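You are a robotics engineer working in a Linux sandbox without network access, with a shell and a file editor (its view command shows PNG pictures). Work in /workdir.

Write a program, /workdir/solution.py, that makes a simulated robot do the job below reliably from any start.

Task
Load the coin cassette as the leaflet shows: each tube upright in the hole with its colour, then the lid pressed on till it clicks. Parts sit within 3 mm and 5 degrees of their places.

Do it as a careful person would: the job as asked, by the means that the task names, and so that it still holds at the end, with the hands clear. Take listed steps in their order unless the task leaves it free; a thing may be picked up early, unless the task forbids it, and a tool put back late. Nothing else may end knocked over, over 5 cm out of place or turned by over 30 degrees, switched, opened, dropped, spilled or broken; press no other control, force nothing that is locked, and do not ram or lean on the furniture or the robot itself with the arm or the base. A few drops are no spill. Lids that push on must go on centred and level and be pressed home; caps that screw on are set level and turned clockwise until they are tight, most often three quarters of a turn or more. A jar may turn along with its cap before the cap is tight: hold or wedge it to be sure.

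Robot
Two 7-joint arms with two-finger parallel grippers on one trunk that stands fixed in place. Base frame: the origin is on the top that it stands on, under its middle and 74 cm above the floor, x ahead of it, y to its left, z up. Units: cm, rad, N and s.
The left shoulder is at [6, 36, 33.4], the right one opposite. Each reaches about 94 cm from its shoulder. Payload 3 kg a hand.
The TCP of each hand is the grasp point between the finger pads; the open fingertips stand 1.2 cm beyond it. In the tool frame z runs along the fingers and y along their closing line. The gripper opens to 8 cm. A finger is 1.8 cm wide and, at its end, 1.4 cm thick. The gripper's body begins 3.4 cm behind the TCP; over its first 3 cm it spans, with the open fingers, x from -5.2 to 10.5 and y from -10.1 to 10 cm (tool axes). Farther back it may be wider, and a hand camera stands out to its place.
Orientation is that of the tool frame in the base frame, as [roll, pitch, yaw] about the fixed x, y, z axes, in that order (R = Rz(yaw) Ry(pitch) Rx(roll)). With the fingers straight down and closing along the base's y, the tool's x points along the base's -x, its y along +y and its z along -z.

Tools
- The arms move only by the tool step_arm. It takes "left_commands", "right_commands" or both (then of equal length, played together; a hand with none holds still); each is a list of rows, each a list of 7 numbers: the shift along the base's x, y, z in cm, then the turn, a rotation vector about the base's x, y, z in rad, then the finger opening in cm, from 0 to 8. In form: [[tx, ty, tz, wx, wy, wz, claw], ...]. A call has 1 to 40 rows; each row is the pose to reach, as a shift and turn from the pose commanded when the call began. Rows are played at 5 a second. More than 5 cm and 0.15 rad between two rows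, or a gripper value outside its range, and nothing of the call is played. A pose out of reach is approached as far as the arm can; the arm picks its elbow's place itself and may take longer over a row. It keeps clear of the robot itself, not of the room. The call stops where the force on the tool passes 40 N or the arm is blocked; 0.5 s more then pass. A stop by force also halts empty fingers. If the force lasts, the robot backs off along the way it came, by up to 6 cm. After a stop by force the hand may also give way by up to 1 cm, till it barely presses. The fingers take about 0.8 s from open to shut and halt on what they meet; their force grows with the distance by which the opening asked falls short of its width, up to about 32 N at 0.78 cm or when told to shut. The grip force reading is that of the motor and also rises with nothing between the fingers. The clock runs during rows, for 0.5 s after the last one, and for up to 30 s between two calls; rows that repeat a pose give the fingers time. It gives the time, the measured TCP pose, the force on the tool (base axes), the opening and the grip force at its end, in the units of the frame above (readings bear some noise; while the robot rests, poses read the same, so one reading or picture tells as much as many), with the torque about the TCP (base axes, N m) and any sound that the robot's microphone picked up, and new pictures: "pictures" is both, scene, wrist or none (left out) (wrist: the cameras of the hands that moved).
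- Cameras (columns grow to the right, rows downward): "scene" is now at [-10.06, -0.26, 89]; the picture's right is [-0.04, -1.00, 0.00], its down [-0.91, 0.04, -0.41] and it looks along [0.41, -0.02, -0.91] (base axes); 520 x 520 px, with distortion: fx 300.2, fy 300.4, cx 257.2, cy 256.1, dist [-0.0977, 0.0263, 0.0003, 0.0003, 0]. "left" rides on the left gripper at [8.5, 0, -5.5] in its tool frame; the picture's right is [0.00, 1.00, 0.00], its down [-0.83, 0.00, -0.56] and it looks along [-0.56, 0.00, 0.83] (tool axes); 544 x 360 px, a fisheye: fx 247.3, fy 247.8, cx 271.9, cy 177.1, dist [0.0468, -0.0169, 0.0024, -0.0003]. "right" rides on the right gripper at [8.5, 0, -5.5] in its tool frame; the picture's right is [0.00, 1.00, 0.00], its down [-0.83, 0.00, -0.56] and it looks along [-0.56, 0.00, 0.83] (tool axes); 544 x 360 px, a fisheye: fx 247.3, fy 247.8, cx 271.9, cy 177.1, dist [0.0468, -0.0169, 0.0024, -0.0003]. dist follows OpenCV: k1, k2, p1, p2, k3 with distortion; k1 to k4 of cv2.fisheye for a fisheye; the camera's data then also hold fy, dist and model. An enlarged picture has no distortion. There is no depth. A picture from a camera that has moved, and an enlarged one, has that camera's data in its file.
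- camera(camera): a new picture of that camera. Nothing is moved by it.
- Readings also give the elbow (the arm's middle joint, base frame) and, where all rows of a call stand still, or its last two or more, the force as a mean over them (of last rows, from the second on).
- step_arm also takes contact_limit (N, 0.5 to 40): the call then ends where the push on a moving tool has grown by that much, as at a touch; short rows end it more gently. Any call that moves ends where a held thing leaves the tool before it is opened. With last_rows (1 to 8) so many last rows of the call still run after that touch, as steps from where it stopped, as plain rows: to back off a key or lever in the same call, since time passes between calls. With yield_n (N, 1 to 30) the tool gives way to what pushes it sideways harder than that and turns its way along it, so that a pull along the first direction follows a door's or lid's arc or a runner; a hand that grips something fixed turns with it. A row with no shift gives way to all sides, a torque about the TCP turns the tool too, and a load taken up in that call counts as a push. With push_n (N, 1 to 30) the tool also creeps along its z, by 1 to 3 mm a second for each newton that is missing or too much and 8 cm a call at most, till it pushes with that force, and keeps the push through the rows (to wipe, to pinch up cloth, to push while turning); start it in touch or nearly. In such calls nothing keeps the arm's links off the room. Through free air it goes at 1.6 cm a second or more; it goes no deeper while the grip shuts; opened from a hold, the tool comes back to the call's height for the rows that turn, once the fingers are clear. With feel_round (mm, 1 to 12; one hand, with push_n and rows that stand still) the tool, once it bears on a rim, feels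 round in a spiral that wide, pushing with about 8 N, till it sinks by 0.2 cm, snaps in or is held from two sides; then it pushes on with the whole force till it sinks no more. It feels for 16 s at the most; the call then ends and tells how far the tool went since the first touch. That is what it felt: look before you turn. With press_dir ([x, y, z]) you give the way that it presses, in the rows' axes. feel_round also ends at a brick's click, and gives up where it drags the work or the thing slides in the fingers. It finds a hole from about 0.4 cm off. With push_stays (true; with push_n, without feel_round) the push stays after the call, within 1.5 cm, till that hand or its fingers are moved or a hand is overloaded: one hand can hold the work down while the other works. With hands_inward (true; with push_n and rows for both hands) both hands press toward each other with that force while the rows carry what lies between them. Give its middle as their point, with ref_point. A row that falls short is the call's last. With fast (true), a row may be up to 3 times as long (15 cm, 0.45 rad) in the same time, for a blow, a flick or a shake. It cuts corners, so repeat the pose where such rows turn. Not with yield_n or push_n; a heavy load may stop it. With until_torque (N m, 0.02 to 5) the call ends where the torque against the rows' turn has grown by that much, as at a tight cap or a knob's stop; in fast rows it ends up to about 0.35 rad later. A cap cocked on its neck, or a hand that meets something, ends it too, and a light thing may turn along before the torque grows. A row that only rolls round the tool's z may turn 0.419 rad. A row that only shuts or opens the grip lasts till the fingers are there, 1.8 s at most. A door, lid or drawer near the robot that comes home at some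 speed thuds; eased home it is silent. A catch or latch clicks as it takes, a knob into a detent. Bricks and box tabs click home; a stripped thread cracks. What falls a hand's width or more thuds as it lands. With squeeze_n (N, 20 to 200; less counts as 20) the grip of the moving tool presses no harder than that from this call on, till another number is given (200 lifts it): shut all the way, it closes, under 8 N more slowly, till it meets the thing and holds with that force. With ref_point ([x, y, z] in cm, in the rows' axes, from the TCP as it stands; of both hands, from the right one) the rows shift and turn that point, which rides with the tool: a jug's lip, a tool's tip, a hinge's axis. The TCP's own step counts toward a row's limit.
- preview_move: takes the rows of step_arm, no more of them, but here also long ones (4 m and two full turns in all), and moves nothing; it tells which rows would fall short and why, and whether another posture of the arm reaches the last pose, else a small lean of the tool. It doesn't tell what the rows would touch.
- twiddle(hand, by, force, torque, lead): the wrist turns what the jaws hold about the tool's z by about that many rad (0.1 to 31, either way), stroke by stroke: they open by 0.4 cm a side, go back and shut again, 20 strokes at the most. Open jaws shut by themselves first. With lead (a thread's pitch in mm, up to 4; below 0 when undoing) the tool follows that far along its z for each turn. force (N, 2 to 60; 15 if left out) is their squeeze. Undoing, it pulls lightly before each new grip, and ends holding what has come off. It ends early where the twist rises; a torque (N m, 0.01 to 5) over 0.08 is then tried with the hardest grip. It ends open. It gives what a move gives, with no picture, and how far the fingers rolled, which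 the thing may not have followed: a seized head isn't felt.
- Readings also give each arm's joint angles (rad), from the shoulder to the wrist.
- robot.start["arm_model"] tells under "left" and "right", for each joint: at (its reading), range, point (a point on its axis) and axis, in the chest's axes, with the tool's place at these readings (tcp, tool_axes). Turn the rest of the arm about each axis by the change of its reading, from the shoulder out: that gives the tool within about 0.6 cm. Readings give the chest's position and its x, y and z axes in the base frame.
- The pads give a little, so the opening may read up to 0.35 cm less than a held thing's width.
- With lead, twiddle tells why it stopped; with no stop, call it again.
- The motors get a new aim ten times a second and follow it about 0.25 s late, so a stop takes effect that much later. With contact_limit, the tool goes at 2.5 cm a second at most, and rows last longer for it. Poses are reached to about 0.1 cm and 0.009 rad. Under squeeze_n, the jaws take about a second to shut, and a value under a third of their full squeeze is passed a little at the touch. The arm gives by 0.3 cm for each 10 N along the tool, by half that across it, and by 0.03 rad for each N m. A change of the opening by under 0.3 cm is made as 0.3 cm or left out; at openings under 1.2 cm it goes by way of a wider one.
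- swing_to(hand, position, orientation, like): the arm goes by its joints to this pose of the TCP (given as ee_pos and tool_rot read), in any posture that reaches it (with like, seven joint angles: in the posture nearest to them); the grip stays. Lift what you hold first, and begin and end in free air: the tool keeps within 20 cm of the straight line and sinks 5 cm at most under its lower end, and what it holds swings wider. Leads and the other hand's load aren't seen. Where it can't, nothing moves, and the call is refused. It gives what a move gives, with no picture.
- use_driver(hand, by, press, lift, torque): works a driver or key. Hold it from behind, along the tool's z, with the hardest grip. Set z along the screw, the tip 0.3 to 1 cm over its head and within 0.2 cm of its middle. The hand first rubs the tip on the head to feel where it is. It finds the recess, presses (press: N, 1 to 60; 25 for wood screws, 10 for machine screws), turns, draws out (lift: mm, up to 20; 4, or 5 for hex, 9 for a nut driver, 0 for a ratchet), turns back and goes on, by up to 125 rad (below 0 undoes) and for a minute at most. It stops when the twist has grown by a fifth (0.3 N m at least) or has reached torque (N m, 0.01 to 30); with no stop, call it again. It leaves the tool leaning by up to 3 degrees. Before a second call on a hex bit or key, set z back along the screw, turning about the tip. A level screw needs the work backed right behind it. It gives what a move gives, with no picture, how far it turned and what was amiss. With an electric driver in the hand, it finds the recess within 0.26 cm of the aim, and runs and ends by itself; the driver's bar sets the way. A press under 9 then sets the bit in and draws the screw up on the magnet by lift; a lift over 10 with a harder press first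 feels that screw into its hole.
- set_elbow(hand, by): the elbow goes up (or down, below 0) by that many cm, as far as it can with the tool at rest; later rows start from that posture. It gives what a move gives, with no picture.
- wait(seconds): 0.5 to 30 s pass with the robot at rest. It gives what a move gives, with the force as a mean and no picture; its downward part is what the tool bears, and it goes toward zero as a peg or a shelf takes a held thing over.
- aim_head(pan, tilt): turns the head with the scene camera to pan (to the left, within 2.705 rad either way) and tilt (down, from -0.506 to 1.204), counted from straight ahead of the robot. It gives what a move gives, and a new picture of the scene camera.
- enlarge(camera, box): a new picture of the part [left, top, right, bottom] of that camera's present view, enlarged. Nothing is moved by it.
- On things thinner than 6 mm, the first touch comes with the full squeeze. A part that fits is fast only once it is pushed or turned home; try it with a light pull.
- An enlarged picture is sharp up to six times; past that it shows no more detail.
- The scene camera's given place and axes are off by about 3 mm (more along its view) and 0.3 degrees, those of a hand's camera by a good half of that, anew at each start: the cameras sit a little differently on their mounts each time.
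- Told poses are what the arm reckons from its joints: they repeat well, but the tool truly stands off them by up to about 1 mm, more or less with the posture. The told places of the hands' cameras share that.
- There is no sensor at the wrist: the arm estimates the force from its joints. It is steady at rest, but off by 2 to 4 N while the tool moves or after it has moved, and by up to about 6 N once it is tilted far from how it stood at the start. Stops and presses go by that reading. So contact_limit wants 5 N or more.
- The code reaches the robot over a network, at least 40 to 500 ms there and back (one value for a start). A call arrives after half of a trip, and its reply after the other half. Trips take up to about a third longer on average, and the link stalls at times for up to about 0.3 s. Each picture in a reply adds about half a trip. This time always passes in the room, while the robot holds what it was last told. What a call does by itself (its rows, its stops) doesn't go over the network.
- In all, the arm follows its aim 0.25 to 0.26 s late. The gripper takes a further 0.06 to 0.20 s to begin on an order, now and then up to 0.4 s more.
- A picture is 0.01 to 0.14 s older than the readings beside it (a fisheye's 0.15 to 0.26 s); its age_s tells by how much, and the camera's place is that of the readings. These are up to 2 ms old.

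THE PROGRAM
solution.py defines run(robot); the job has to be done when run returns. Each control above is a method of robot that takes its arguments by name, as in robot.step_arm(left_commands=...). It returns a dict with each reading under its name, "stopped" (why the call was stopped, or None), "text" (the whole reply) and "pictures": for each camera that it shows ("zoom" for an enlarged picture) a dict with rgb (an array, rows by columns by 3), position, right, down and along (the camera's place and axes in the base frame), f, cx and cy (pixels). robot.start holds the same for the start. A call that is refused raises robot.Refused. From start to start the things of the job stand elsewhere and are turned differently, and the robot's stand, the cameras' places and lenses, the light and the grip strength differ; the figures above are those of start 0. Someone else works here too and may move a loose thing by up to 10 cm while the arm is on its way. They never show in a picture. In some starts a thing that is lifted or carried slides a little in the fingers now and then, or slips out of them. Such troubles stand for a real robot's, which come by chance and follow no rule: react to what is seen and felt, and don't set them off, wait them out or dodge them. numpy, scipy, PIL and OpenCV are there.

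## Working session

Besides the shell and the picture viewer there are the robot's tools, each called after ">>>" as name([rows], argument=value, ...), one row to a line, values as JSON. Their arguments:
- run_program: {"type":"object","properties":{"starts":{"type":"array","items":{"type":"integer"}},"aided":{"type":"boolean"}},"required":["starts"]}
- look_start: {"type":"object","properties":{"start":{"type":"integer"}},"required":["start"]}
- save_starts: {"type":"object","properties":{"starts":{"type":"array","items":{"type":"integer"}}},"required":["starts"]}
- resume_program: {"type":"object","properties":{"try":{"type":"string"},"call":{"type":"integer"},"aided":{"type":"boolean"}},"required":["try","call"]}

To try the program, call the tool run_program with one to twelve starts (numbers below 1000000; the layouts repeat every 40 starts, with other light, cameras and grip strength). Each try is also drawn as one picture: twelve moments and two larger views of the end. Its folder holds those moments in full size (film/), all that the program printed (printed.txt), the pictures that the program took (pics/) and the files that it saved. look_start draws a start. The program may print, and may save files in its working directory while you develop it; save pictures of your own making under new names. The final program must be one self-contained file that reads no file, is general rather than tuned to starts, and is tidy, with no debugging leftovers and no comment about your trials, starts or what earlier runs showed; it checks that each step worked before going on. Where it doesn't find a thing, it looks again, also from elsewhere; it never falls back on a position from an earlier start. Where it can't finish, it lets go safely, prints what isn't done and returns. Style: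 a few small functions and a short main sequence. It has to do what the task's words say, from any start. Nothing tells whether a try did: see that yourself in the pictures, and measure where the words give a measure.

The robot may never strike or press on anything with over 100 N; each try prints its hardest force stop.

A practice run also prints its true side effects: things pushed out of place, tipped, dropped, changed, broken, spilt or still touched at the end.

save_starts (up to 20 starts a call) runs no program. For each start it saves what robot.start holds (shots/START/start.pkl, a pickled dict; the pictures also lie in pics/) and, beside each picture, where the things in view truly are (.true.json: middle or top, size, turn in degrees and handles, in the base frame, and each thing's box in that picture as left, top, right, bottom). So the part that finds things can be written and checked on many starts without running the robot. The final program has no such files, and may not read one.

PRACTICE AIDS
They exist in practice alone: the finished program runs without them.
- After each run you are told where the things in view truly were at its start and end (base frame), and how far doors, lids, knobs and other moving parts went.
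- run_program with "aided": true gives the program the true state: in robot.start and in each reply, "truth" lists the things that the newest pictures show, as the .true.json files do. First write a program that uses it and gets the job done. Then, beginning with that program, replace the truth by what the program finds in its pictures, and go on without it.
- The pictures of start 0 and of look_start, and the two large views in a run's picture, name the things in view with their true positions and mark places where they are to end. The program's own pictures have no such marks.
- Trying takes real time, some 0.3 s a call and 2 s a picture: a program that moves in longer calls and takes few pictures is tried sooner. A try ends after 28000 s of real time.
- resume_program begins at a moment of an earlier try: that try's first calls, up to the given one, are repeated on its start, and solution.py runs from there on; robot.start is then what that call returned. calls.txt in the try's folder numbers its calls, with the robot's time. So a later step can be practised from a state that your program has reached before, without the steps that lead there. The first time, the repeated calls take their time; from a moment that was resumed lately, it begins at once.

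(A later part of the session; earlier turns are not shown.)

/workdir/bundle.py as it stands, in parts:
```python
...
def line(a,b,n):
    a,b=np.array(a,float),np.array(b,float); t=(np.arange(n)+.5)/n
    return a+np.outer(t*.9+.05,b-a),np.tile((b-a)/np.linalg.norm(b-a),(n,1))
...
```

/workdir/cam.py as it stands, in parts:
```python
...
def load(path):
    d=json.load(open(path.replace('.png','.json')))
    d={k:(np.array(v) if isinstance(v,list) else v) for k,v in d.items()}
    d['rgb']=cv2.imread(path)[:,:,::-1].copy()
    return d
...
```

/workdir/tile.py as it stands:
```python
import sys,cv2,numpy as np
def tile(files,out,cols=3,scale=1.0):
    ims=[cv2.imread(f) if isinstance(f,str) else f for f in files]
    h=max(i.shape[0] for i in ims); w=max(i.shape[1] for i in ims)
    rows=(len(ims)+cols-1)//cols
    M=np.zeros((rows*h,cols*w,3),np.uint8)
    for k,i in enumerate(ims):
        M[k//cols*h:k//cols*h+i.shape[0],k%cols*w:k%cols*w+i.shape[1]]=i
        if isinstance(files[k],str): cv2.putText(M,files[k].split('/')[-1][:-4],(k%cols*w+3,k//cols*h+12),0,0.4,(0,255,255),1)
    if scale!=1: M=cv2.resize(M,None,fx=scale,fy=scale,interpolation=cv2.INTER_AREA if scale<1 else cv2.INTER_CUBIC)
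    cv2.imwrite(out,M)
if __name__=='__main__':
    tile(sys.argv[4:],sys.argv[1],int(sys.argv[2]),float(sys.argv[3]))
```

View /workdir/v/a.png

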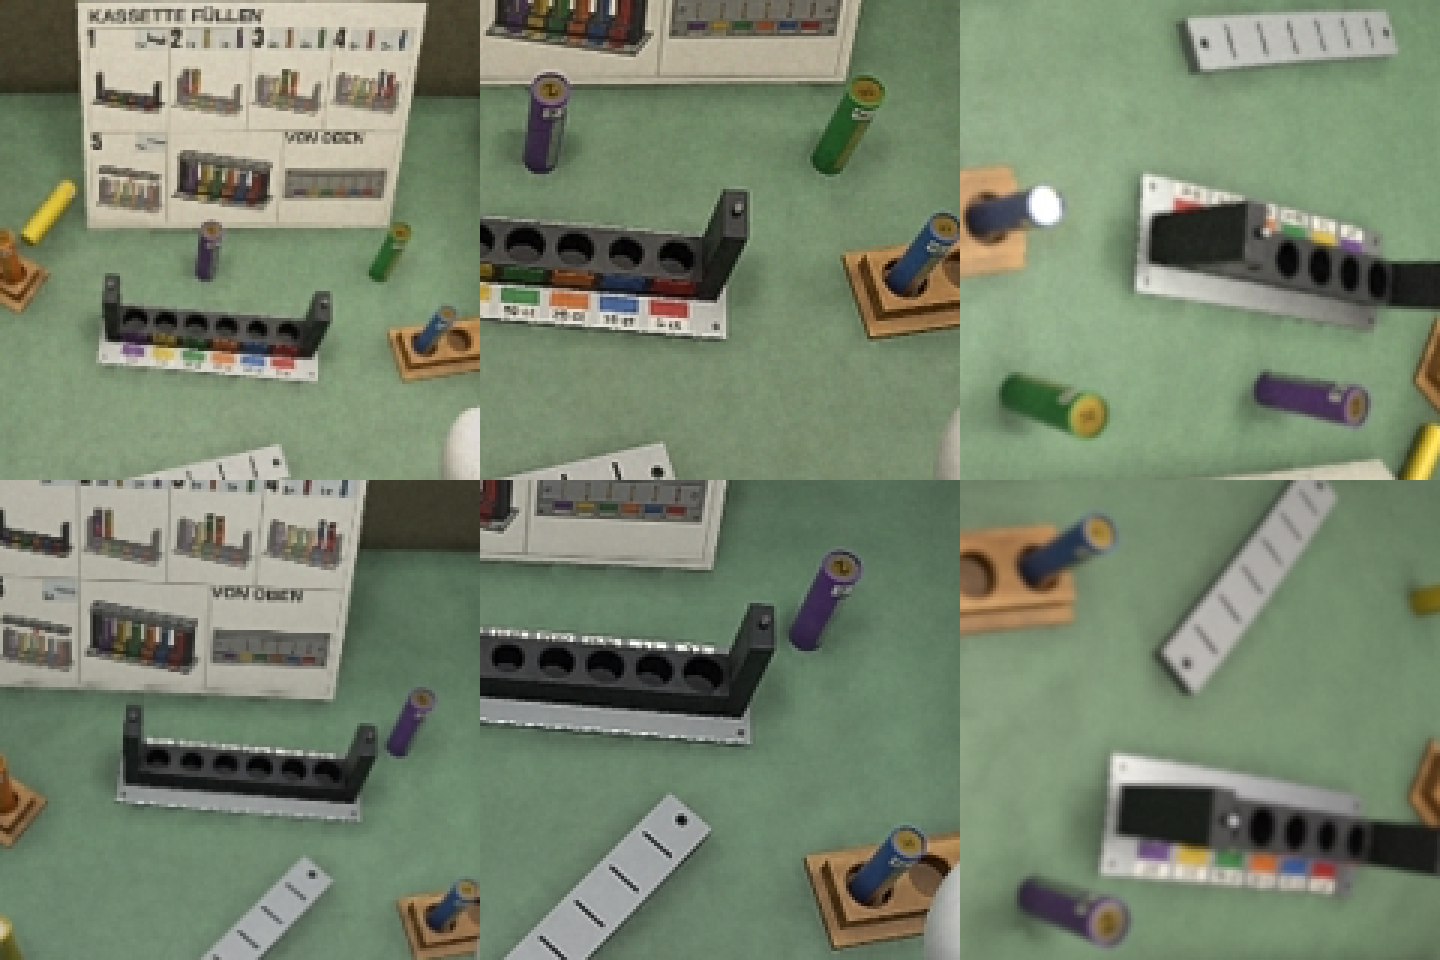

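```bash
cd /workdir && cat > cls.py <<'E'
from cam import *
from tile import tile
import sys,glob
COL={ # hue lo,hi, sat lo,hi, val lo,hi
 'purple':(250,310,.22,1,.1,9),'yellow':(42,66,.6,1,.35,9),'green':(85,160,.42,1,.15,9),'orange':(19,38,.72,1,.3,9),'blue':(195,245,.3,1,.15,9),'red':(-20,17,.55,1,.2,9),
 'wood':(18,42,.33,.7,.4,9),'mat':(70,150,.14,.38,.3,9),'dark':(-30,330,0,.4,0,.5),'pale':(-30,330,0,.12,.75,9),'paper':(20,70,.08,.28,.8,9)}
SHOW=dict(purple=(160,0,255),yellow=(255,255,0),green=(0,255,0),orange=(255,128,0),blue=(0,80,255),red=(255,0,0),wood=(140,100,60),mat=(60,100,60),dark=(40,40,70),pale=(200,220,255),paper=(255,240,190))
def hsv_of(rgb):
    rgb=cv2.GaussianBlur(rgb.astype(np.float32),(0,0),.7)+1
    hsv=cv2.cvtColor(rgb,cv2.COLOR_RGB2HSV)
    m=(abs(hsv[...,0]-108)<35)&(abs(hsv[...,1]-.24)<.12)&(hsv[...,2]>45)
    rgb=rgb*np.float32([.8,1,.77]/np.median(rgb[m],0))
    hsv=cv2.cvtColor(rgb,cv2.COLOR_RGB2HSV); hsv[...,0]=(hsv[...,0]+30)%360-30
    return hsv
def show(f):
    p=load(f);h=hsv_of(p['rgb']);o=np.zeros_like(p['rgb'])
    for k in ['mat','dark','paper','pale','wood','purple','yellow','green','orange','blue','red']:
        c=COL[k];o[cv2.inRange(h,np.float32(c[::2]),np.float32(c[1::2]))>0]=SHOW[k]
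    return o[:,:,::-1]
if __name__=='__main__':
    tile([show(f) for f in sys.argv[1:]],'v/a.png',3)
E
python cls.py runs/009_start{4,15,5}/pics/009_zoom.png runs/009_start{4,15,5}/pics/008_right.png runs/008_start0/pics/{006,040,056}_zoom.png
```

```text
(no output)
```

View /workdir/v/a.png

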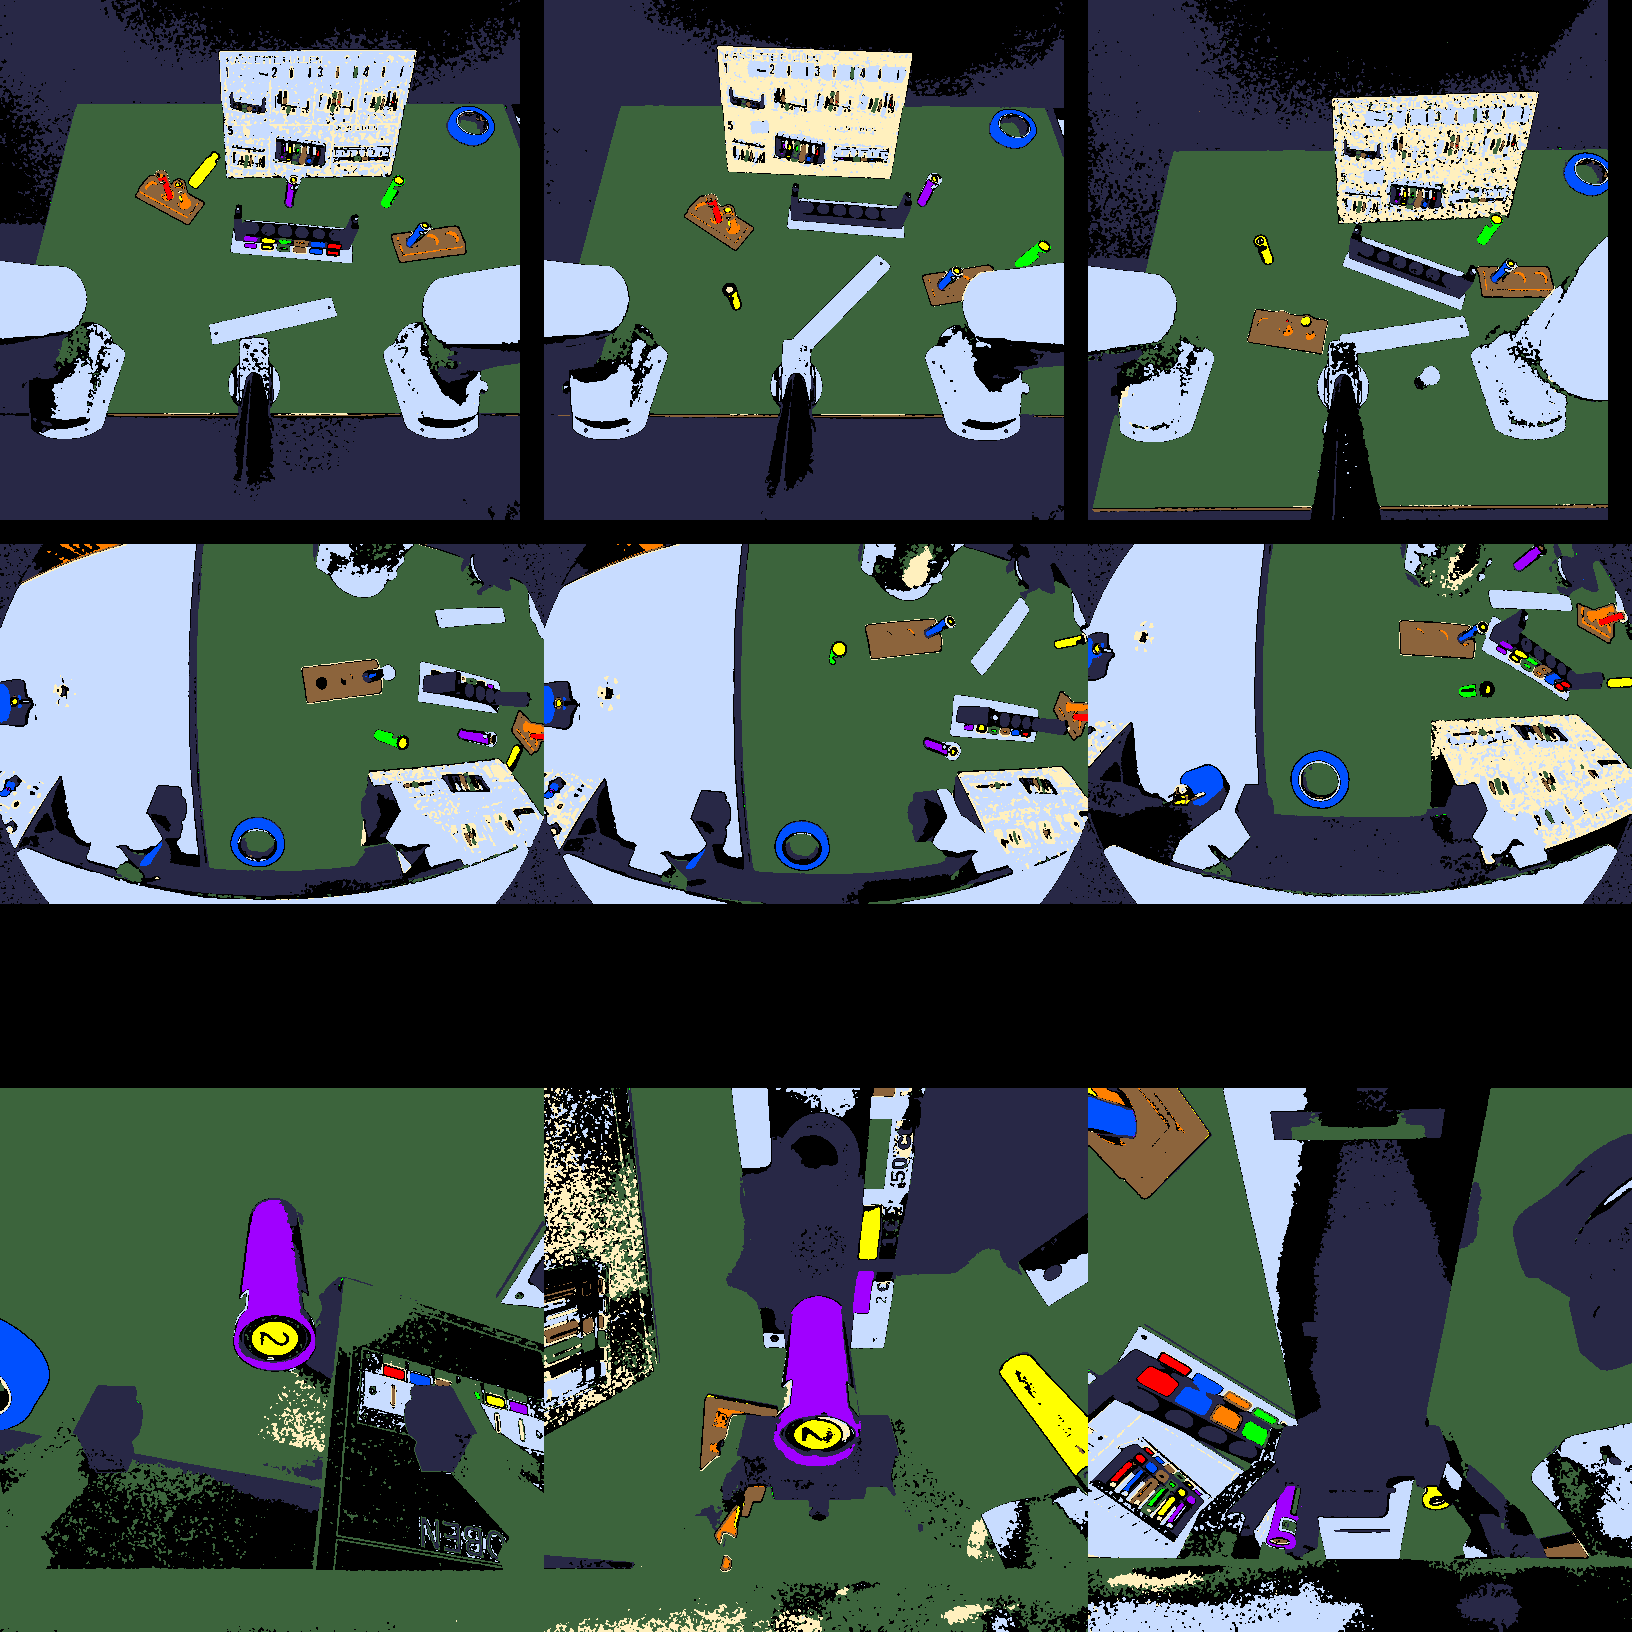

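```bash
mkdir -p /workdir/src && cd /workdir && cat > src/a_shapes.py <<'E'
"""Load the coin cassette: each tube into the hole of its colour, then the lid.

Lengths are in cm. A pose is (x, y, z, roll, pitch, yaw) in the base frame.
A hand's pose has its x toward the hand camera and its z toward the wrist.
"""
from itertools import product

import cv2
import numpy as np
from scipy.spatial.transform import Rotation

# ---------------------------------------------------------------- geometry


def pose_at(x=0., y=0., z=0., roll=0., pitch=0., yaw=0.):
    """One pose, or an array of poses where the arguments are arrays."""
    return np.stack(np.broadcast_arrays(x, y, z, roll, pitch, yaw), -1).astype(float)


def grid(*axes):
    """All combinations of the given values, one in each row."""
    return np.array(list(product(*map(np.atleast_1d, axes))), float)


def axes_of(pose):
    return Rotation.from_euler('xyz', pose[..., 3:]).as_matrix()


def to_base(pose, points):
    return points @ axes_of(pose).swapaxes(-1, -2) + pose[..., None, :3]


def to_local(pose, points):
    return (points - pose[:3]) @ axes_of(pose)


def unit(v):
    return v / (np.linalg.norm(v, axis=-1, keepdims=True) + 1e-9)


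def wrapped(angle, period=2 * np.pi):
    return (angle + period / 2) % period - period / 2


def box(x, y, z):
    """A box as its low and its high corner. One number stands for plus and minus."""
    return np.array([(-r, r) if np.isscalar(r) else r for r in (x, y, z)], float).T


def path(*corners, step=.5):
    """Points along straight lines, each with the direction of its line."""
    parts = []
    for a, b in zip(np.array(corners, float), np.array(corners[1:], float)):
        n = int(np.linalg.norm(b - a) / step) + 1
        along = (np.arange(n)[:, None] + .5) / n
        parts.append(np.c_[a + along * (b - a), np.tile(unit(b - a), (n, 1))])
    return np.vstack(parts)


def rectangle(x, y, z, step=.5):
    (x0, y0, _), (x1, y1, _) = box(x, y, 0)
    return path((x0, y0, z), (x1, y0, z), (x1, y1, z), (x0, y1, z), (x0, y0, z), step=step)


def circle(x, y, z, radius, n=20):
    c, s = np.cos(np.arange(n) * 2 * np.pi / n), np.sin(np.arange(n) * 2 * np.pi / n)
    return np.c_[x + radius * c, y + radius * s, np.full(n, z), -s, c, np.zeros(n)]


# ---------------------------------------------------------------- the things

# Tube radii, in the order of the leaflet and of the holes. A tube's z points to its coin.
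TUBES = dict(purple=1.468, yellow=1.342, green=1.392, orange=1.292, blue=1.168, red=1.242)
HALF = 5.25                                     # half the length of a tube
HOLES = {name: (k - 2.5) * 3.8 for k, name in enumerate(TUBES)}
ROW, PIN = .4, 12.3                             # y of the holes and x of the pins in the frame
PLATE, BLOCK, POST, PIN_TOP = .85, 4.2, 11.9, 12.85
STAND_HOLES = grid((-4.8, 0, 4.8), 0, .7 + HALF)
SEATS = {name: np.array([x, ROW, 1.2 + HALF]) for name, x in HOLES.items()}
SEATS['lid'] = np.array([0, ROW, POST + .8])
LEAN = .5                                       # of the leaflet, per cm of height

SOLIDS = {name: [box(r, r, HALF)] for name, r in TUBES.items()}
SOLIDS.update(
    lid=[box(13.4, 2.1, .8)],
    stand=[box(8, 3.6, (0, .7)), box(7.2, 2.5, (0, 2.7))],
    leaflet=[box((LEAN * z, 19.3), 21, (0, z + 2.5)) for z in np.arange(0, 26, 2)],
    frame=[box(13.9, 4.35, (0, PLATE)), box(13.15, (-1.5, 2.3), (0, BLOCK)),
           box((11.42, 13.15), (-1.5, 2.3), (0, POST)), box((-13.15, -11.42), (-1.5, 2.3), (0, POST))])

# Hue in degrees, saturation and brightness, each from and to, with the mat as white balance.
COLOURS = dict(
    purple=(250, 310, .22, 1, .1, 9), yellow=(42, 66, .6, 1, .3, 9), green=(85, 160, .42, 1, .15, 9),
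    orange=(19, 38, .72, 1, .3, 9), blue=(195, 245, .3, 1, .15, 9), red=(-20, 17, .55, 1, .2, 9),
    wood=(15, 42, .33, 1, .3, 9), mat=(70, 150, .14, .38, .1, 9), dark=(-30, 330, 0, .4, 0, .55),
    grey=(-30, 330, 0, .13, 0, 9), pale=(-30, 330, 0, .18, .75, 9))


def on_leaflet(y, z):
    return grid(0, y, z) @ [[1, 0, 0], [0, 1, 0], [LEAN, 0, 1]]


def tube_look(name, r):
    """A tube as seen from its y side."""
    return [(name, 1, grid((-.65 * r, 0, .65 * r), 0, np.linspace(-5, 4, 10))),
            (name, -1, grid((-r - 2, -r - .5, r + .5, r + 2), 0, np.linspace(-7, 7, 7))),
            (name, -.3, grid((-.5, .5), 0, (-7.5, 7.5)))]


# How things look: groups of points, each with a colour that speaks for or against.
LOOKS = {name: tube_look(name, r) for name, r in TUBES.items()}
LOOKS.update(
    lid=[('grey', .7, rectangle(12.9, 1.6, .8, 2.5)[:, :3]),
         ('mat', -.3, rectangle(12.9, 1.6, .8, 2.5)[:, :3]),
         ('mat', .3, rectangle(14, 2.7, 0, 2.5)[:, :3]),
         ('grey', -.7, rectangle(15, 3.7, 0, 2.5)[:, :3])],
    stand=[('wood', 1, rectangle(7.3, 2.9, 1, 2)[:, :3]),
           ('wood', -1, rectangle(8.8, 4.4, 1, 2)[:, :3])],
    leaflet=[('pale', 1, on_leaflet(np.linspace(-20, 20, 11), (1, 25.5))),
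             ('pale', .5, on_leaflet((-20, 20), np.linspace(1, 25, 7))),
             ('pale', -1, on_leaflet(np.linspace(-20, 20, 11), (-1.5, 28))),
             ('pale', -.5, on_leaflet((-22.5, 22.5), np.linspace(1, 25, 7)))],
    frame=[('dark', .4, np.r_[grid(np.linspace(-PIN, PIN, 9), (-1, 1.8), BLOCK),
                              grid((-PIN, PIN), (-1, 1.8), (7, 9, 11.5))]),
           ('pale', .5, grid(np.linspace(-13, 13, 9), (-3.8, 2.9, 3.8), PLATE)),
           ('mat', -.3, rectangle(13.4, 3.8, PLATE, 3)[:, :3]),
           ('mat', .3, rectangle(14.5, 5, 0, 3)[:, :3])]
    + [(name, .1, grid((x - .8, x + .8), -2.35, PLATE)) for name, x in HOLES.items()])
E
cat > src/b_see.py <<'E'


# ---------------------------------------------------------------- seeing

TABLE = grid(np.arange(-15, 76, 1.25), np.arange(-65, 66, 1.25))


class View:
    """A picture with its camera and a map for each colour."""

    def __init__(self, picture):
        self.picture = picture
        self.eye = np.array(picture['position'], float)
        self.axes = np.array([picture[k] for k in ('right', 'down', 'along')], float)
        rgb = cv2.GaussianBlur(picture['rgb'].astype(np.float32), (0, 0), .7) + 1
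        hue, saturation, value = cv2.split(cv2.cvtColor(rgb, cv2.COLOR_RGB2HSV))
        mat = (abs(hue - 108) < 35) & (abs(saturation - .24) < .12) & (value > 30)
        rgb *= (.8, 1, .77) / np.median(rgb[mat], 0) if mat.mean() > .02 else 1 / np.median(rgb)
        hsv = cv2.cvtColor(rgb, cv2.COLOR_RGB2HSV)
        hsv[..., 0] = (hsv[..., 0] + 30) % 360 - 30
        self.maps = {name: cv2.GaussianBlur(
            np.float32(cv2.inRange(hsv, np.float32(c[::2]), np.float32(c[1::2])) > 0), (0, 0), 1)
            for name, c in COLOURS.items()}

    def pixels(self, points):
        p = self.picture
        x, y, z = np.moveaxis(np.float32((points - self.eye) @ self.axes.T), -1, 0)
        k1, k2 = np.float32(p['dist'][:2]) if p.get('model') in ('fisheye', 'radial') else (0, 0)
        off = np.hypot(x, y) + 1e-6
        r = np.arctan2(off, z) if p.get('model') == 'fisheye' else off / np.maximum(z, 1)
        scale = r * (1 + r * r * (k1 + k2 * r * r)) / off
        return np.stack([p['f'] * scale * x + p['cx'], p.get('fy', p['f']) * scale * y + p['cy']], -1)

    def sample(self, image, points):
        """The image's values at an array of rows of points."""
        return cv2.remap(image, np.float32(self.pixels(points)), None, cv2.INTER_LINEAR)

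    def colour(self, name, points):
        return self.sample(self.maps[name], points)


def likeness(views, name, poses):
    """How much the pictures look like the thing at each pose: up to about 1 for each view."""
    score, axes = np.zeros(len(poses)), axes_of(poses)
    for view in views:
        if name in TUBES:
            side = unit(np.cross(view.eye - poses[:, :3], axes[..., 2]))
            axes = np.stack([side, np.cross(axes[..., 2], side), axes[..., 2]], -1)
        seen = sum(weight * view.colour(colour, points @ axes.swapaxes(1, 2) + poses[:, None, :3]).mean(1)
                   for colour, weight, points in LOOKS[name])
        score += np.maximum(seen, 0)
    return score


def climb(score, pose, spread, rounds=10):
    """Cross-entropy search for the best pose near the given one. Gives it and its score."""
    rng, steps = np.random.default_rng(0), np.diag(spread)
    for _ in range(rounds):
        trials = pose + rng.normal(size=(250, len(steps))) @ steps
        best = trials[np.argsort(score(trials))[-25:]]
        pose, steps = best.mean(0), (best - pose) / 5
    return pose, score(pose[None])[0]


def search(views, name, height, pitch=0., turns=24, away_from=()):
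    """The best pose on the whole table for a thing at this height and pitch, and its score."""
    colour, _, points = LOOKS[name][0]
    cells = np.c_[TABLE, np.full(len(TABLE), height + (name not in TUBES) * points[:, 2].mean())]
    hits = sum(view.colour(colour, cells[None])[0] for view in views) > .3
    for other in away_from:
        hits &= np.linalg.norm(TABLE - other[:2], axis=1) > 7
    hits[0] = True
    yaws = np.arange(turns) * 2 * np.pi / turns
    poses = pose_at(*TABLE[hits].T[..., None], height, 0, pitch, yaws).reshape(-1, 6)
    score = np.concatenate([likeness(views, name, part) for part in np.array_split(poses, len(poses) // 4000 + 1)])
    spread = pose_at(.7, .7, yaw=.08 * (turns > 1))
    return max((climb(lambda p: likeness(views, name, p), poses[k], spread, 6) for k in np.argsort(score)[-4:]),
               key=lambda found: found[1])
E
cat > t_survey.py <<'E'
import glob,json,time,sys
from cam import load
exec(open('src/a_shapes.py').read()+open('src/b_see.py').read())
N=dict(zip(['two euro tube','one euro tube','fifty cent tube','twenty cent tube','ten cent tube','five cent tube'],TUBES)); N.update({'cassette frame':'frame','cassette lid':'lid','tube stand':'stand'})
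for d in sorted(glob.glob('runs/009_start*')):
    T=json.load(open(d+'/truth.json')); t0=time.time()
    V=[View(load(f'{d}/pics/{f}.png')) for f in('009_zoom','007_left','008_right')]
    s=d[9:]+' '
    def err(name,p,per=360):
        c=[t for t in T if N.get(t['name'])==name]
        if not c: return '?'
        t=min(c,key=lambda t:np.hypot(*(t['centre'][:2]-p[:2])))
        e=np.hypot(*(t['centre'][:2]-p[:2]))
        return f"{e:.1f}"+(f"/{wrapped(np.degrees(p[5])-t['yaw'],per):.0f}" if per else '')+('L' if t['tilt'] else '')
    p,v=search(V,'frame',0,turns=36); s+=f"F {v:.2f}({err('frame',p)}) "
    p,v=search(V,'lid',.8,turns=36); s+=f"lid {v:.2f}({err('lid',p,180)}) "
    p,v=search(V,'stand',0); s+=f"S {v:.2f}({err('stand',p,180)}) "
    q,v=search(V,'stand',0,away_from=[p]); s+=f"S {v:.2f}({err('stand',q,180)}) "
    s+=f"S3 {search(V,'stand',0,away_from=[p,q])[1]:.2f} "
    p,v=search(V,'leaflet',0,turns=24); s+=f"leaf {v:.2f} {p[:2].round(1)} {np.degrees(p[5]):.0f} {climb(lambda p:likeness(V,'leaflet',p),p,[.5,.5,0,0,.03,.02])[0][4]:.2f}\n    "
    for n,r in TUBES.items():
        p,v=search(V,n,HALF+.35,turns=1); q,w=search(V,n,r,np.pi/2)
        b=p if v>w else q
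        o=max(search(V,n,HALF+.35,turns=1,away_from=[b])[1],search(V,n,r,np.pi/2,away_from=[b])[1])
        s+=f"{n[0]} {v:.2f}|{w:.2f}|{o:.2f}({err(n,b,0)}) "
    print(s,f'{time.time()-t0:.1f}s',flush=True)
E
python t_survey.py
```

```text
start0 F 3.04(0.4/0) lid 2.62(0.6/-0) S 2.24(?) S 1.99(?) S3 2.17 leaf 2.94 [49.6 -3.2] -1 0.07
    p 0.89|0.62|0.56(0.9) y 1.87|1.13|1.70(0.3) g 1.01|1.13|1.01(3.2) o 1.28|0.94|0.94(0.2) b 0.92|1.21|1.03(43.2) r 0.86|0.51|0.39(0.2)  6.5s
start13 F 3.33(0.3/0) lid 2.52(0.3/0) S 2.19(?) S 2.06(?) S3 1.32 leaf 3.04 [51.  -6.1] -3 0.05
    p 0.74|1.86|0.57(1.0L) y 1.48|1.07|1.46(0.4) g 1.56|1.02|1.52(0.4) o 1.21|0.93|0.82(0.6) b 1.14|1.24|1.15(36.9) r 1.06|0.52|0.46(0.4)  6.3s
start14 F 2.82(0.3/0) lid 2.16(0.3/-0) S 1.94(53.4/-6) S 1.88(0.4/-1) S3 1.86 leaf 3.03 [52.9  3.6] -0 -0.03
    p 0.83|1.91|0.50(0.7L) y 1.05|0.87|0.87(0.4) g 1.42|0.97|1.42(0.2) o 0.65|0.44|0.35(0.2) b 1.18|1.51|1.18(33.1) r 0.51|0.34|0.40(0.3)  6.4s
start15 F 3.15(0.4/-0) lid 2.28(0.4/0) S 2.12(?) S 1.63(?) S3 1.87 leaf 3.13 [50.5 -2.8] -3 0.03
    p 0.90|0.72|0.16(0.4) y 1.75|1.06|0.87(0.3) g 0.80|0.71|0.00(1.6) o 1.65|0.86|1.51(0.2) b 0.85|1.22|1.03(47.5) r 1.54|0.82|0.82(0.4)  6.5s
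start23 F 2.44(0.3/0) lid 2.54(0.1/-0) S 2.31(53.5/-25) S 1.61(0.4/-1) S3 2.22 leaf 3.02 [ 50.6 -14.9] 3 0.05
    p 0.48|0.37|0.25(33.1) y 1.55|1.15|1.54(0.3) g 0.74|0.47|0.22(1.1) o 1.13|0.78|1.08(0.4) b 0.74|1.25|1.12(35.8) r 1.01|0.68|0.95(0.4)  6.2s
start24 F 3.02(0.2/-0) lid 1.98(0.2/-0) S 2.32(?) S 1.98(?) S3 2.14 leaf 3.11 [ 52.  -10.3] -1 0.02
    p 0.78|0.69|0.52(0.3) y 0.66|2.03|0.33(0.2L) g 1.72|1.06|1.51(0.2) o 1.23|1.13|1.21(0.6) b 0.96|1.20|1.03(37.9) r 0.57|0.62|0.57(6.9)  6.4s
start25 F 3.02(0.4/-0) lid 2.55(0.4/-0) S 2.29(?) S 2.19(?) S3 1.90 leaf 2.98 [52.4 -3.1] 0 0.03
    p 1.13|0.81|0.55(0.5) y 1.22|0.96|0.39(0.4) g 0.50|1.45|0.32(0.5L) o 1.40|0.75|0.97(0.8) b 0.92|1.24|1.18(37.0) r 1.28|0.86|1.27(1.2)  6.3s
start27 F 2.90(0.3/0) lid 2.64(0.3/-0) S 1.97(54.7/29) S 1.82(0.5/1) S3 1.78 leaf 2.84 [ 47.2 -15.2] -1 0.04
    p 0.85|0.72|0.49(0.4) y 1.33|1.09|1.30(0.8) g 0.67|0.33|0.12(0.8) o 1.44|0.83|0.79(0.6) b 0.83|1.27|1.06(32.5) r 1.20|0.56|1.20(0.6)  6.7s
start29 F 2.64(0.4/0) lid 2.37(0.2/0) S 2.46(?) S 1.34(?) S3 2.20 leaf 2.97 [ 47.3 -13. ] 6 0.06
    p 0.76|0.63|0.44(0.7) y 1.55|1.05|1.04(0.1) g 0.90|0.82|0.22(0.4) o 1.23|0.99|0.98(0.6) b 0.67|1.24|0.98(46.7) r 0.98|0.82|0.82(0.3)  7.0s
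start4 F 2.84(0.3/-0) lid 2.45(0.3/-0) S 2.11(62.5/-38) S 1.78(0.2/0) S3 1.98 leaf 2.98 [ 49.8 -13.5] 1 0.04
    p 1.49|0.93|0.82(0.7) y 0.64|1.94|0.29(1.2L) g 1.19|0.91|0.17(0.5) o 1.69|0.78|1.25(0.4) b 0.60|1.26|1.03(37.3) r 1.24|0.59|0.58(0.5)  6.3s
start5 F 2.71(0.3/0) lid 2.36(0.2/1) S 2.16(?) S 1.73(?) S3 2.02 leaf 2.93 [ 38.1 -19.3] 2 0.04
    p 0.89|0.79|0.79(0.4) y 1.67|1.14|1.67(0.4) g 0.85|0.76|0.15(1.3) o 0.97|0.74|0.90(4.3) b 0.74|1.17|0.99(35.8) r 1.00|0.65|0.86(0.5)  7.3s
start7 F 2.23(0.4/0) lid 2.18(0.3/1) S 2.15(57.5/8) S 1.62(0.5/0) S3 2.14 leaf 2.35 [ 47.2 -13.8] -1 0.11
    p 0.52|0.65|0.42(19.8) y 1.81|1.08|0.53(0.7) g 0.75|0.63|0.38(1.0) o 1.16|0.96|1.15(0.4) b 0.63|1.20|0.89(36.7) r 0.67|0.59|0.49(0.3)  6.6s
```

```bash
cd /workdir && python - <<'E'
import re
s=open('src/a_shapes.py').read()
a=s.index('def tube_look'); b=s.index('# How things look')
s=s[:a]+'''def tube_look(name, r):
    """A tube as seen from its y side."""
    front = np.vstack([grid(x * r, y * r, np.linspace(-5, 3.5, 9)) for x, y in ((-.65, .5), (0, .8), (.65, .5))])
    return [(name, 1, front),
            ('mat', -1, grid((-.6 * r, .6 * r), 0, np.linspace(-5, 5, 9))),
            ('mat', -.4, np.r_[circle(0, 0, -5, .7 * r, 4), circle(0, 0, 5, .7 * r, 4)][:, :3]),
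            (name, -1, grid((-r - 2, -r - .5, r + .5, r + 2), 0, np.linspace(-7, 7, 7))),
            (name, -.3, grid((-.5, .5), (-r, r), (-6.5, 6.5)))]


'''+s[b:]
s=s.replace("    leaflet=[('pale', 1,","    tape=[('blue', 1, circle(0, 0, 2.4, 4.8)[:, :3]), ('blue', -1, circle(0, 0, 1.2, 7)[:, :3])],\n    leaflet=[('pale', 1,")
open('src/a_shapes.py','w').write(s)
s=open('src/b_see.py').read()
s=s.replace('''    for other in away_from:
        hits &= np.linalg.norm(TABLE - other[:2], axis=1) > 7
''','')
s=s.replace('''    score = np.concatenate([likeness(views, name, part) for part in np.array_split(poses, len(poses) // 4000 + 1)])
''','''
    def score(poses):
        return likeness(views, name, poses) - sum(3 * (np.linalg.norm(poses[:, :2] - other[:2], axis=1) < 7) for other in away_from)

    first = np.concatenate([score(part) for part in np.array_split(poses, len(poses) // 4000 + 1)])
''').replace("climb(lambda p: likeness(views, name, p), poses[k], spread, 6) for k in np.argsort(score)","climb(score, poses[k], spread, 6) for k in np.argsort(first)")
open('src/b_see.py','w').write(s)
s=open('t_survey.py').read()
s=s.replace("    for n,r in TUBES.items():","    tp,v=search(V,'tape',0,turns=1); s+=f'T {v:.2f} {search(V,\"tape\",0,turns=1,away_from=[tp])[1]:.2f} '\n    for n,r in TUBES.items():").replace("search(V,n,HALF+.35,turns=1); q,w=search(V,n,r,np.pi/2)","search(V,n,HALF+.35,turns=1,away_from=[tp]); q,w=search(V,n,r,np.pi/2,away_from=[tp])").replace("away_from=[b]","away_from=[b,tp]")
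s=s.replace('''s+=f"F {v:.2f}({err('frame',p)}) "''','''s+=f"F {v:.2f} "''').replace('''({err('stand',p,180)})''','').replace('''({err('stand',q,180)})''','')
s=re.sub(r"    p,v=search\(V,'leaflet'.*\n","",s)
open('t_survey.py','w').write(s)
E
python t_survey.py
```

```text
start0 F 3.04 lid 2.62(0.6/-0) S 2.24 S 1.99 S3 1.06 T 1.66 0.27 p 0.52|0.22|0.36(0.7) y 1.29|0.69|0.52(0.3) g 0.60|0.51|0.29(0.1) o 1.29|0.93|0.61(0.2) b 0.63|0.49|0.53(0.8) r 0.70|0.50|0.34(0.6)  6.5s
start13 F 3.33 lid 2.52(0.3/0) S 2.19 S 2.06 S3 0.98 T 1.71 0.28 p 0.36|1.54|0.36(0.2L) y 1.23|0.60|0.50(0.4) g 1.13|0.51|0.41(0.2) o 1.18|0.82|0.43(0.8) b 0.83|0.44|0.51(0.4) r 0.87|0.52|0.34(0.9)  6.3s
start14 F 2.82 lid 2.16(0.3/-0) S 1.94 S 1.88 S3 0.77 T 0.88 1.41 p 0.32|1.46|0.32(0.7L) y 0.78|0.68|0.21(0.4) g 0.76|0.61|0.51(0.2) o 0.52|0.36|0.36(0.2) b 0.88|0.89|0.88(33.0) r 0.39|0.31|0.32(0.3)  6.2s
start15 F 3.15 lid 2.28(0.4/0) S 2.12 S 1.63 S3 0.88 T 1.36 0.24 p 0.61|0.21|0.07(0.5) y 1.38|0.72|0.54(0.4) g 0.59|0.49|0.00(0.4) o 1.36|0.78|0.67(0.6) b 0.66|0.37|0.14(0.3) r 1.20|0.73|0.69(0.7)  6.2s
start23 F 2.44 lid 2.54(0.1/-0) S 2.31 S 1.61 S3 1.14 T 1.70 0.28 p 0.37|0.26|0.13(33.5) y 1.20|0.48|0.26(0.2) g 0.54|0.21|0.04(0.6) o 0.92|0.79|0.65(0.4) b 0.62|0.41|0.53(17.2) r 0.77|0.64|0.42(0.5)  5.9s
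start24 F 3.02 lid 1.98(0.2/-0) S 2.32 S 1.98 S3 1.18 T 1.30 0.24 p 0.55|0.31|0.37(0.3) y 0.26|1.68|0.26(0.3L) g 1.19|0.57|0.56(0.2) o 1.32|1.15|0.83(0.4) b 0.82|0.47|0.43(0.7) r 0.49|0.57|0.31(5.5)  6.3s
start25 F 3.02 lid 2.55(0.4/-0) S 2.29 S 2.19 S3 1.04 T 1.73 0.28 p 0.68|0.25|0.38(0.5) y 1.20|0.51|0.31(0.4) g 0.00|1.07|0.11(1.9L) o 1.20|0.68|0.59(1.0) b 0.64|0.44|0.56(0.6) r 1.05|0.76|0.58(0.9)  6.0s
start27 F 2.90 lid 2.64(0.3/-0) S 1.97 S 1.82 S3 0.84 T 1.79 0.27 p 0.69|0.25|0.41(0.4) y 1.06|0.47|0.23(0.5) g 0.46|0.00|0.00(0.4) o 1.20|0.75|0.47(0.4) b 0.41|0.34|0.38(19.5) r 0.92|0.51|0.47(0.4)  6.3s
start29 F 2.64 lid 2.37(0.2/0) S 2.46 S 1.34 S3 1.27 T 1.64 0.28 p 0.59|0.40|0.38(0.5) y 1.07|0.64|0.54(0.6) g 0.65|0.37|0.00(0.5) o 1.06|0.95|0.80(0.5) b 0.48|0.38|0.44(21.5) r 0.76|0.74|0.65(0.3)  6.5s
start4 F 2.84 lid 2.45(0.3/-0) S 2.11 S 1.78 S3 0.89 T 1.66 0.26 p 0.98|0.49|0.47(0.4) y 0.24|1.65|0.24(0.1L) g 0.86|0.22|0.00(0.4) o 1.56|0.77|0.69(0.2) b 0.45|0.32|0.40(21.8) r 0.99|0.51|0.48(0.4)  6.1s
start5 F 2.71 lid 2.36(0.2/1) S 2.16 S 1.73 S3 0.94 T 1.35 0.27 p 0.68|0.62|0.45(0.4) y 1.52|0.71|0.65(0.3) g 0.68|0.27|0.08(0.3) o 0.97|0.68|0.61(0.6) b 0.48|0.34|0.34(0.6) r 0.85|0.60|0.57(0.5)  6.9s
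start7 F 2.23 lid 2.18(0.3/1) S 2.15 S 1.62 S3 0.98 T 1.30 0.26 p 0.14|0.42|0.02(19.7) y 1.10|0.63|0.41(0.7) g 0.57|0.18|0.18(0.2) o 1.02|0.93|0.71(0.4) b 0.28|0.54|0.28(23.0) r 0.58|0.60|0.36(4.5)  6.3s
```

```bash
cd /workdir && python - <<'E'
from cls import *
o=[]
for s in (23,7):
    d=f'runs/009_start{s}/pics/'
    for f,sl in (('009_zoom',np.s_[130:350,220:520]),('008_right',np.s_[10:230,244:544])):
        o.append(cv2.resize(cv2.imread(d+f+'.png')[sl],None,fx=2.5,fy=2.5,interpolation=cv2.INTER_CUBIC))
tile(o,'v/a.png',2)
E
```

```text
(no output)
```

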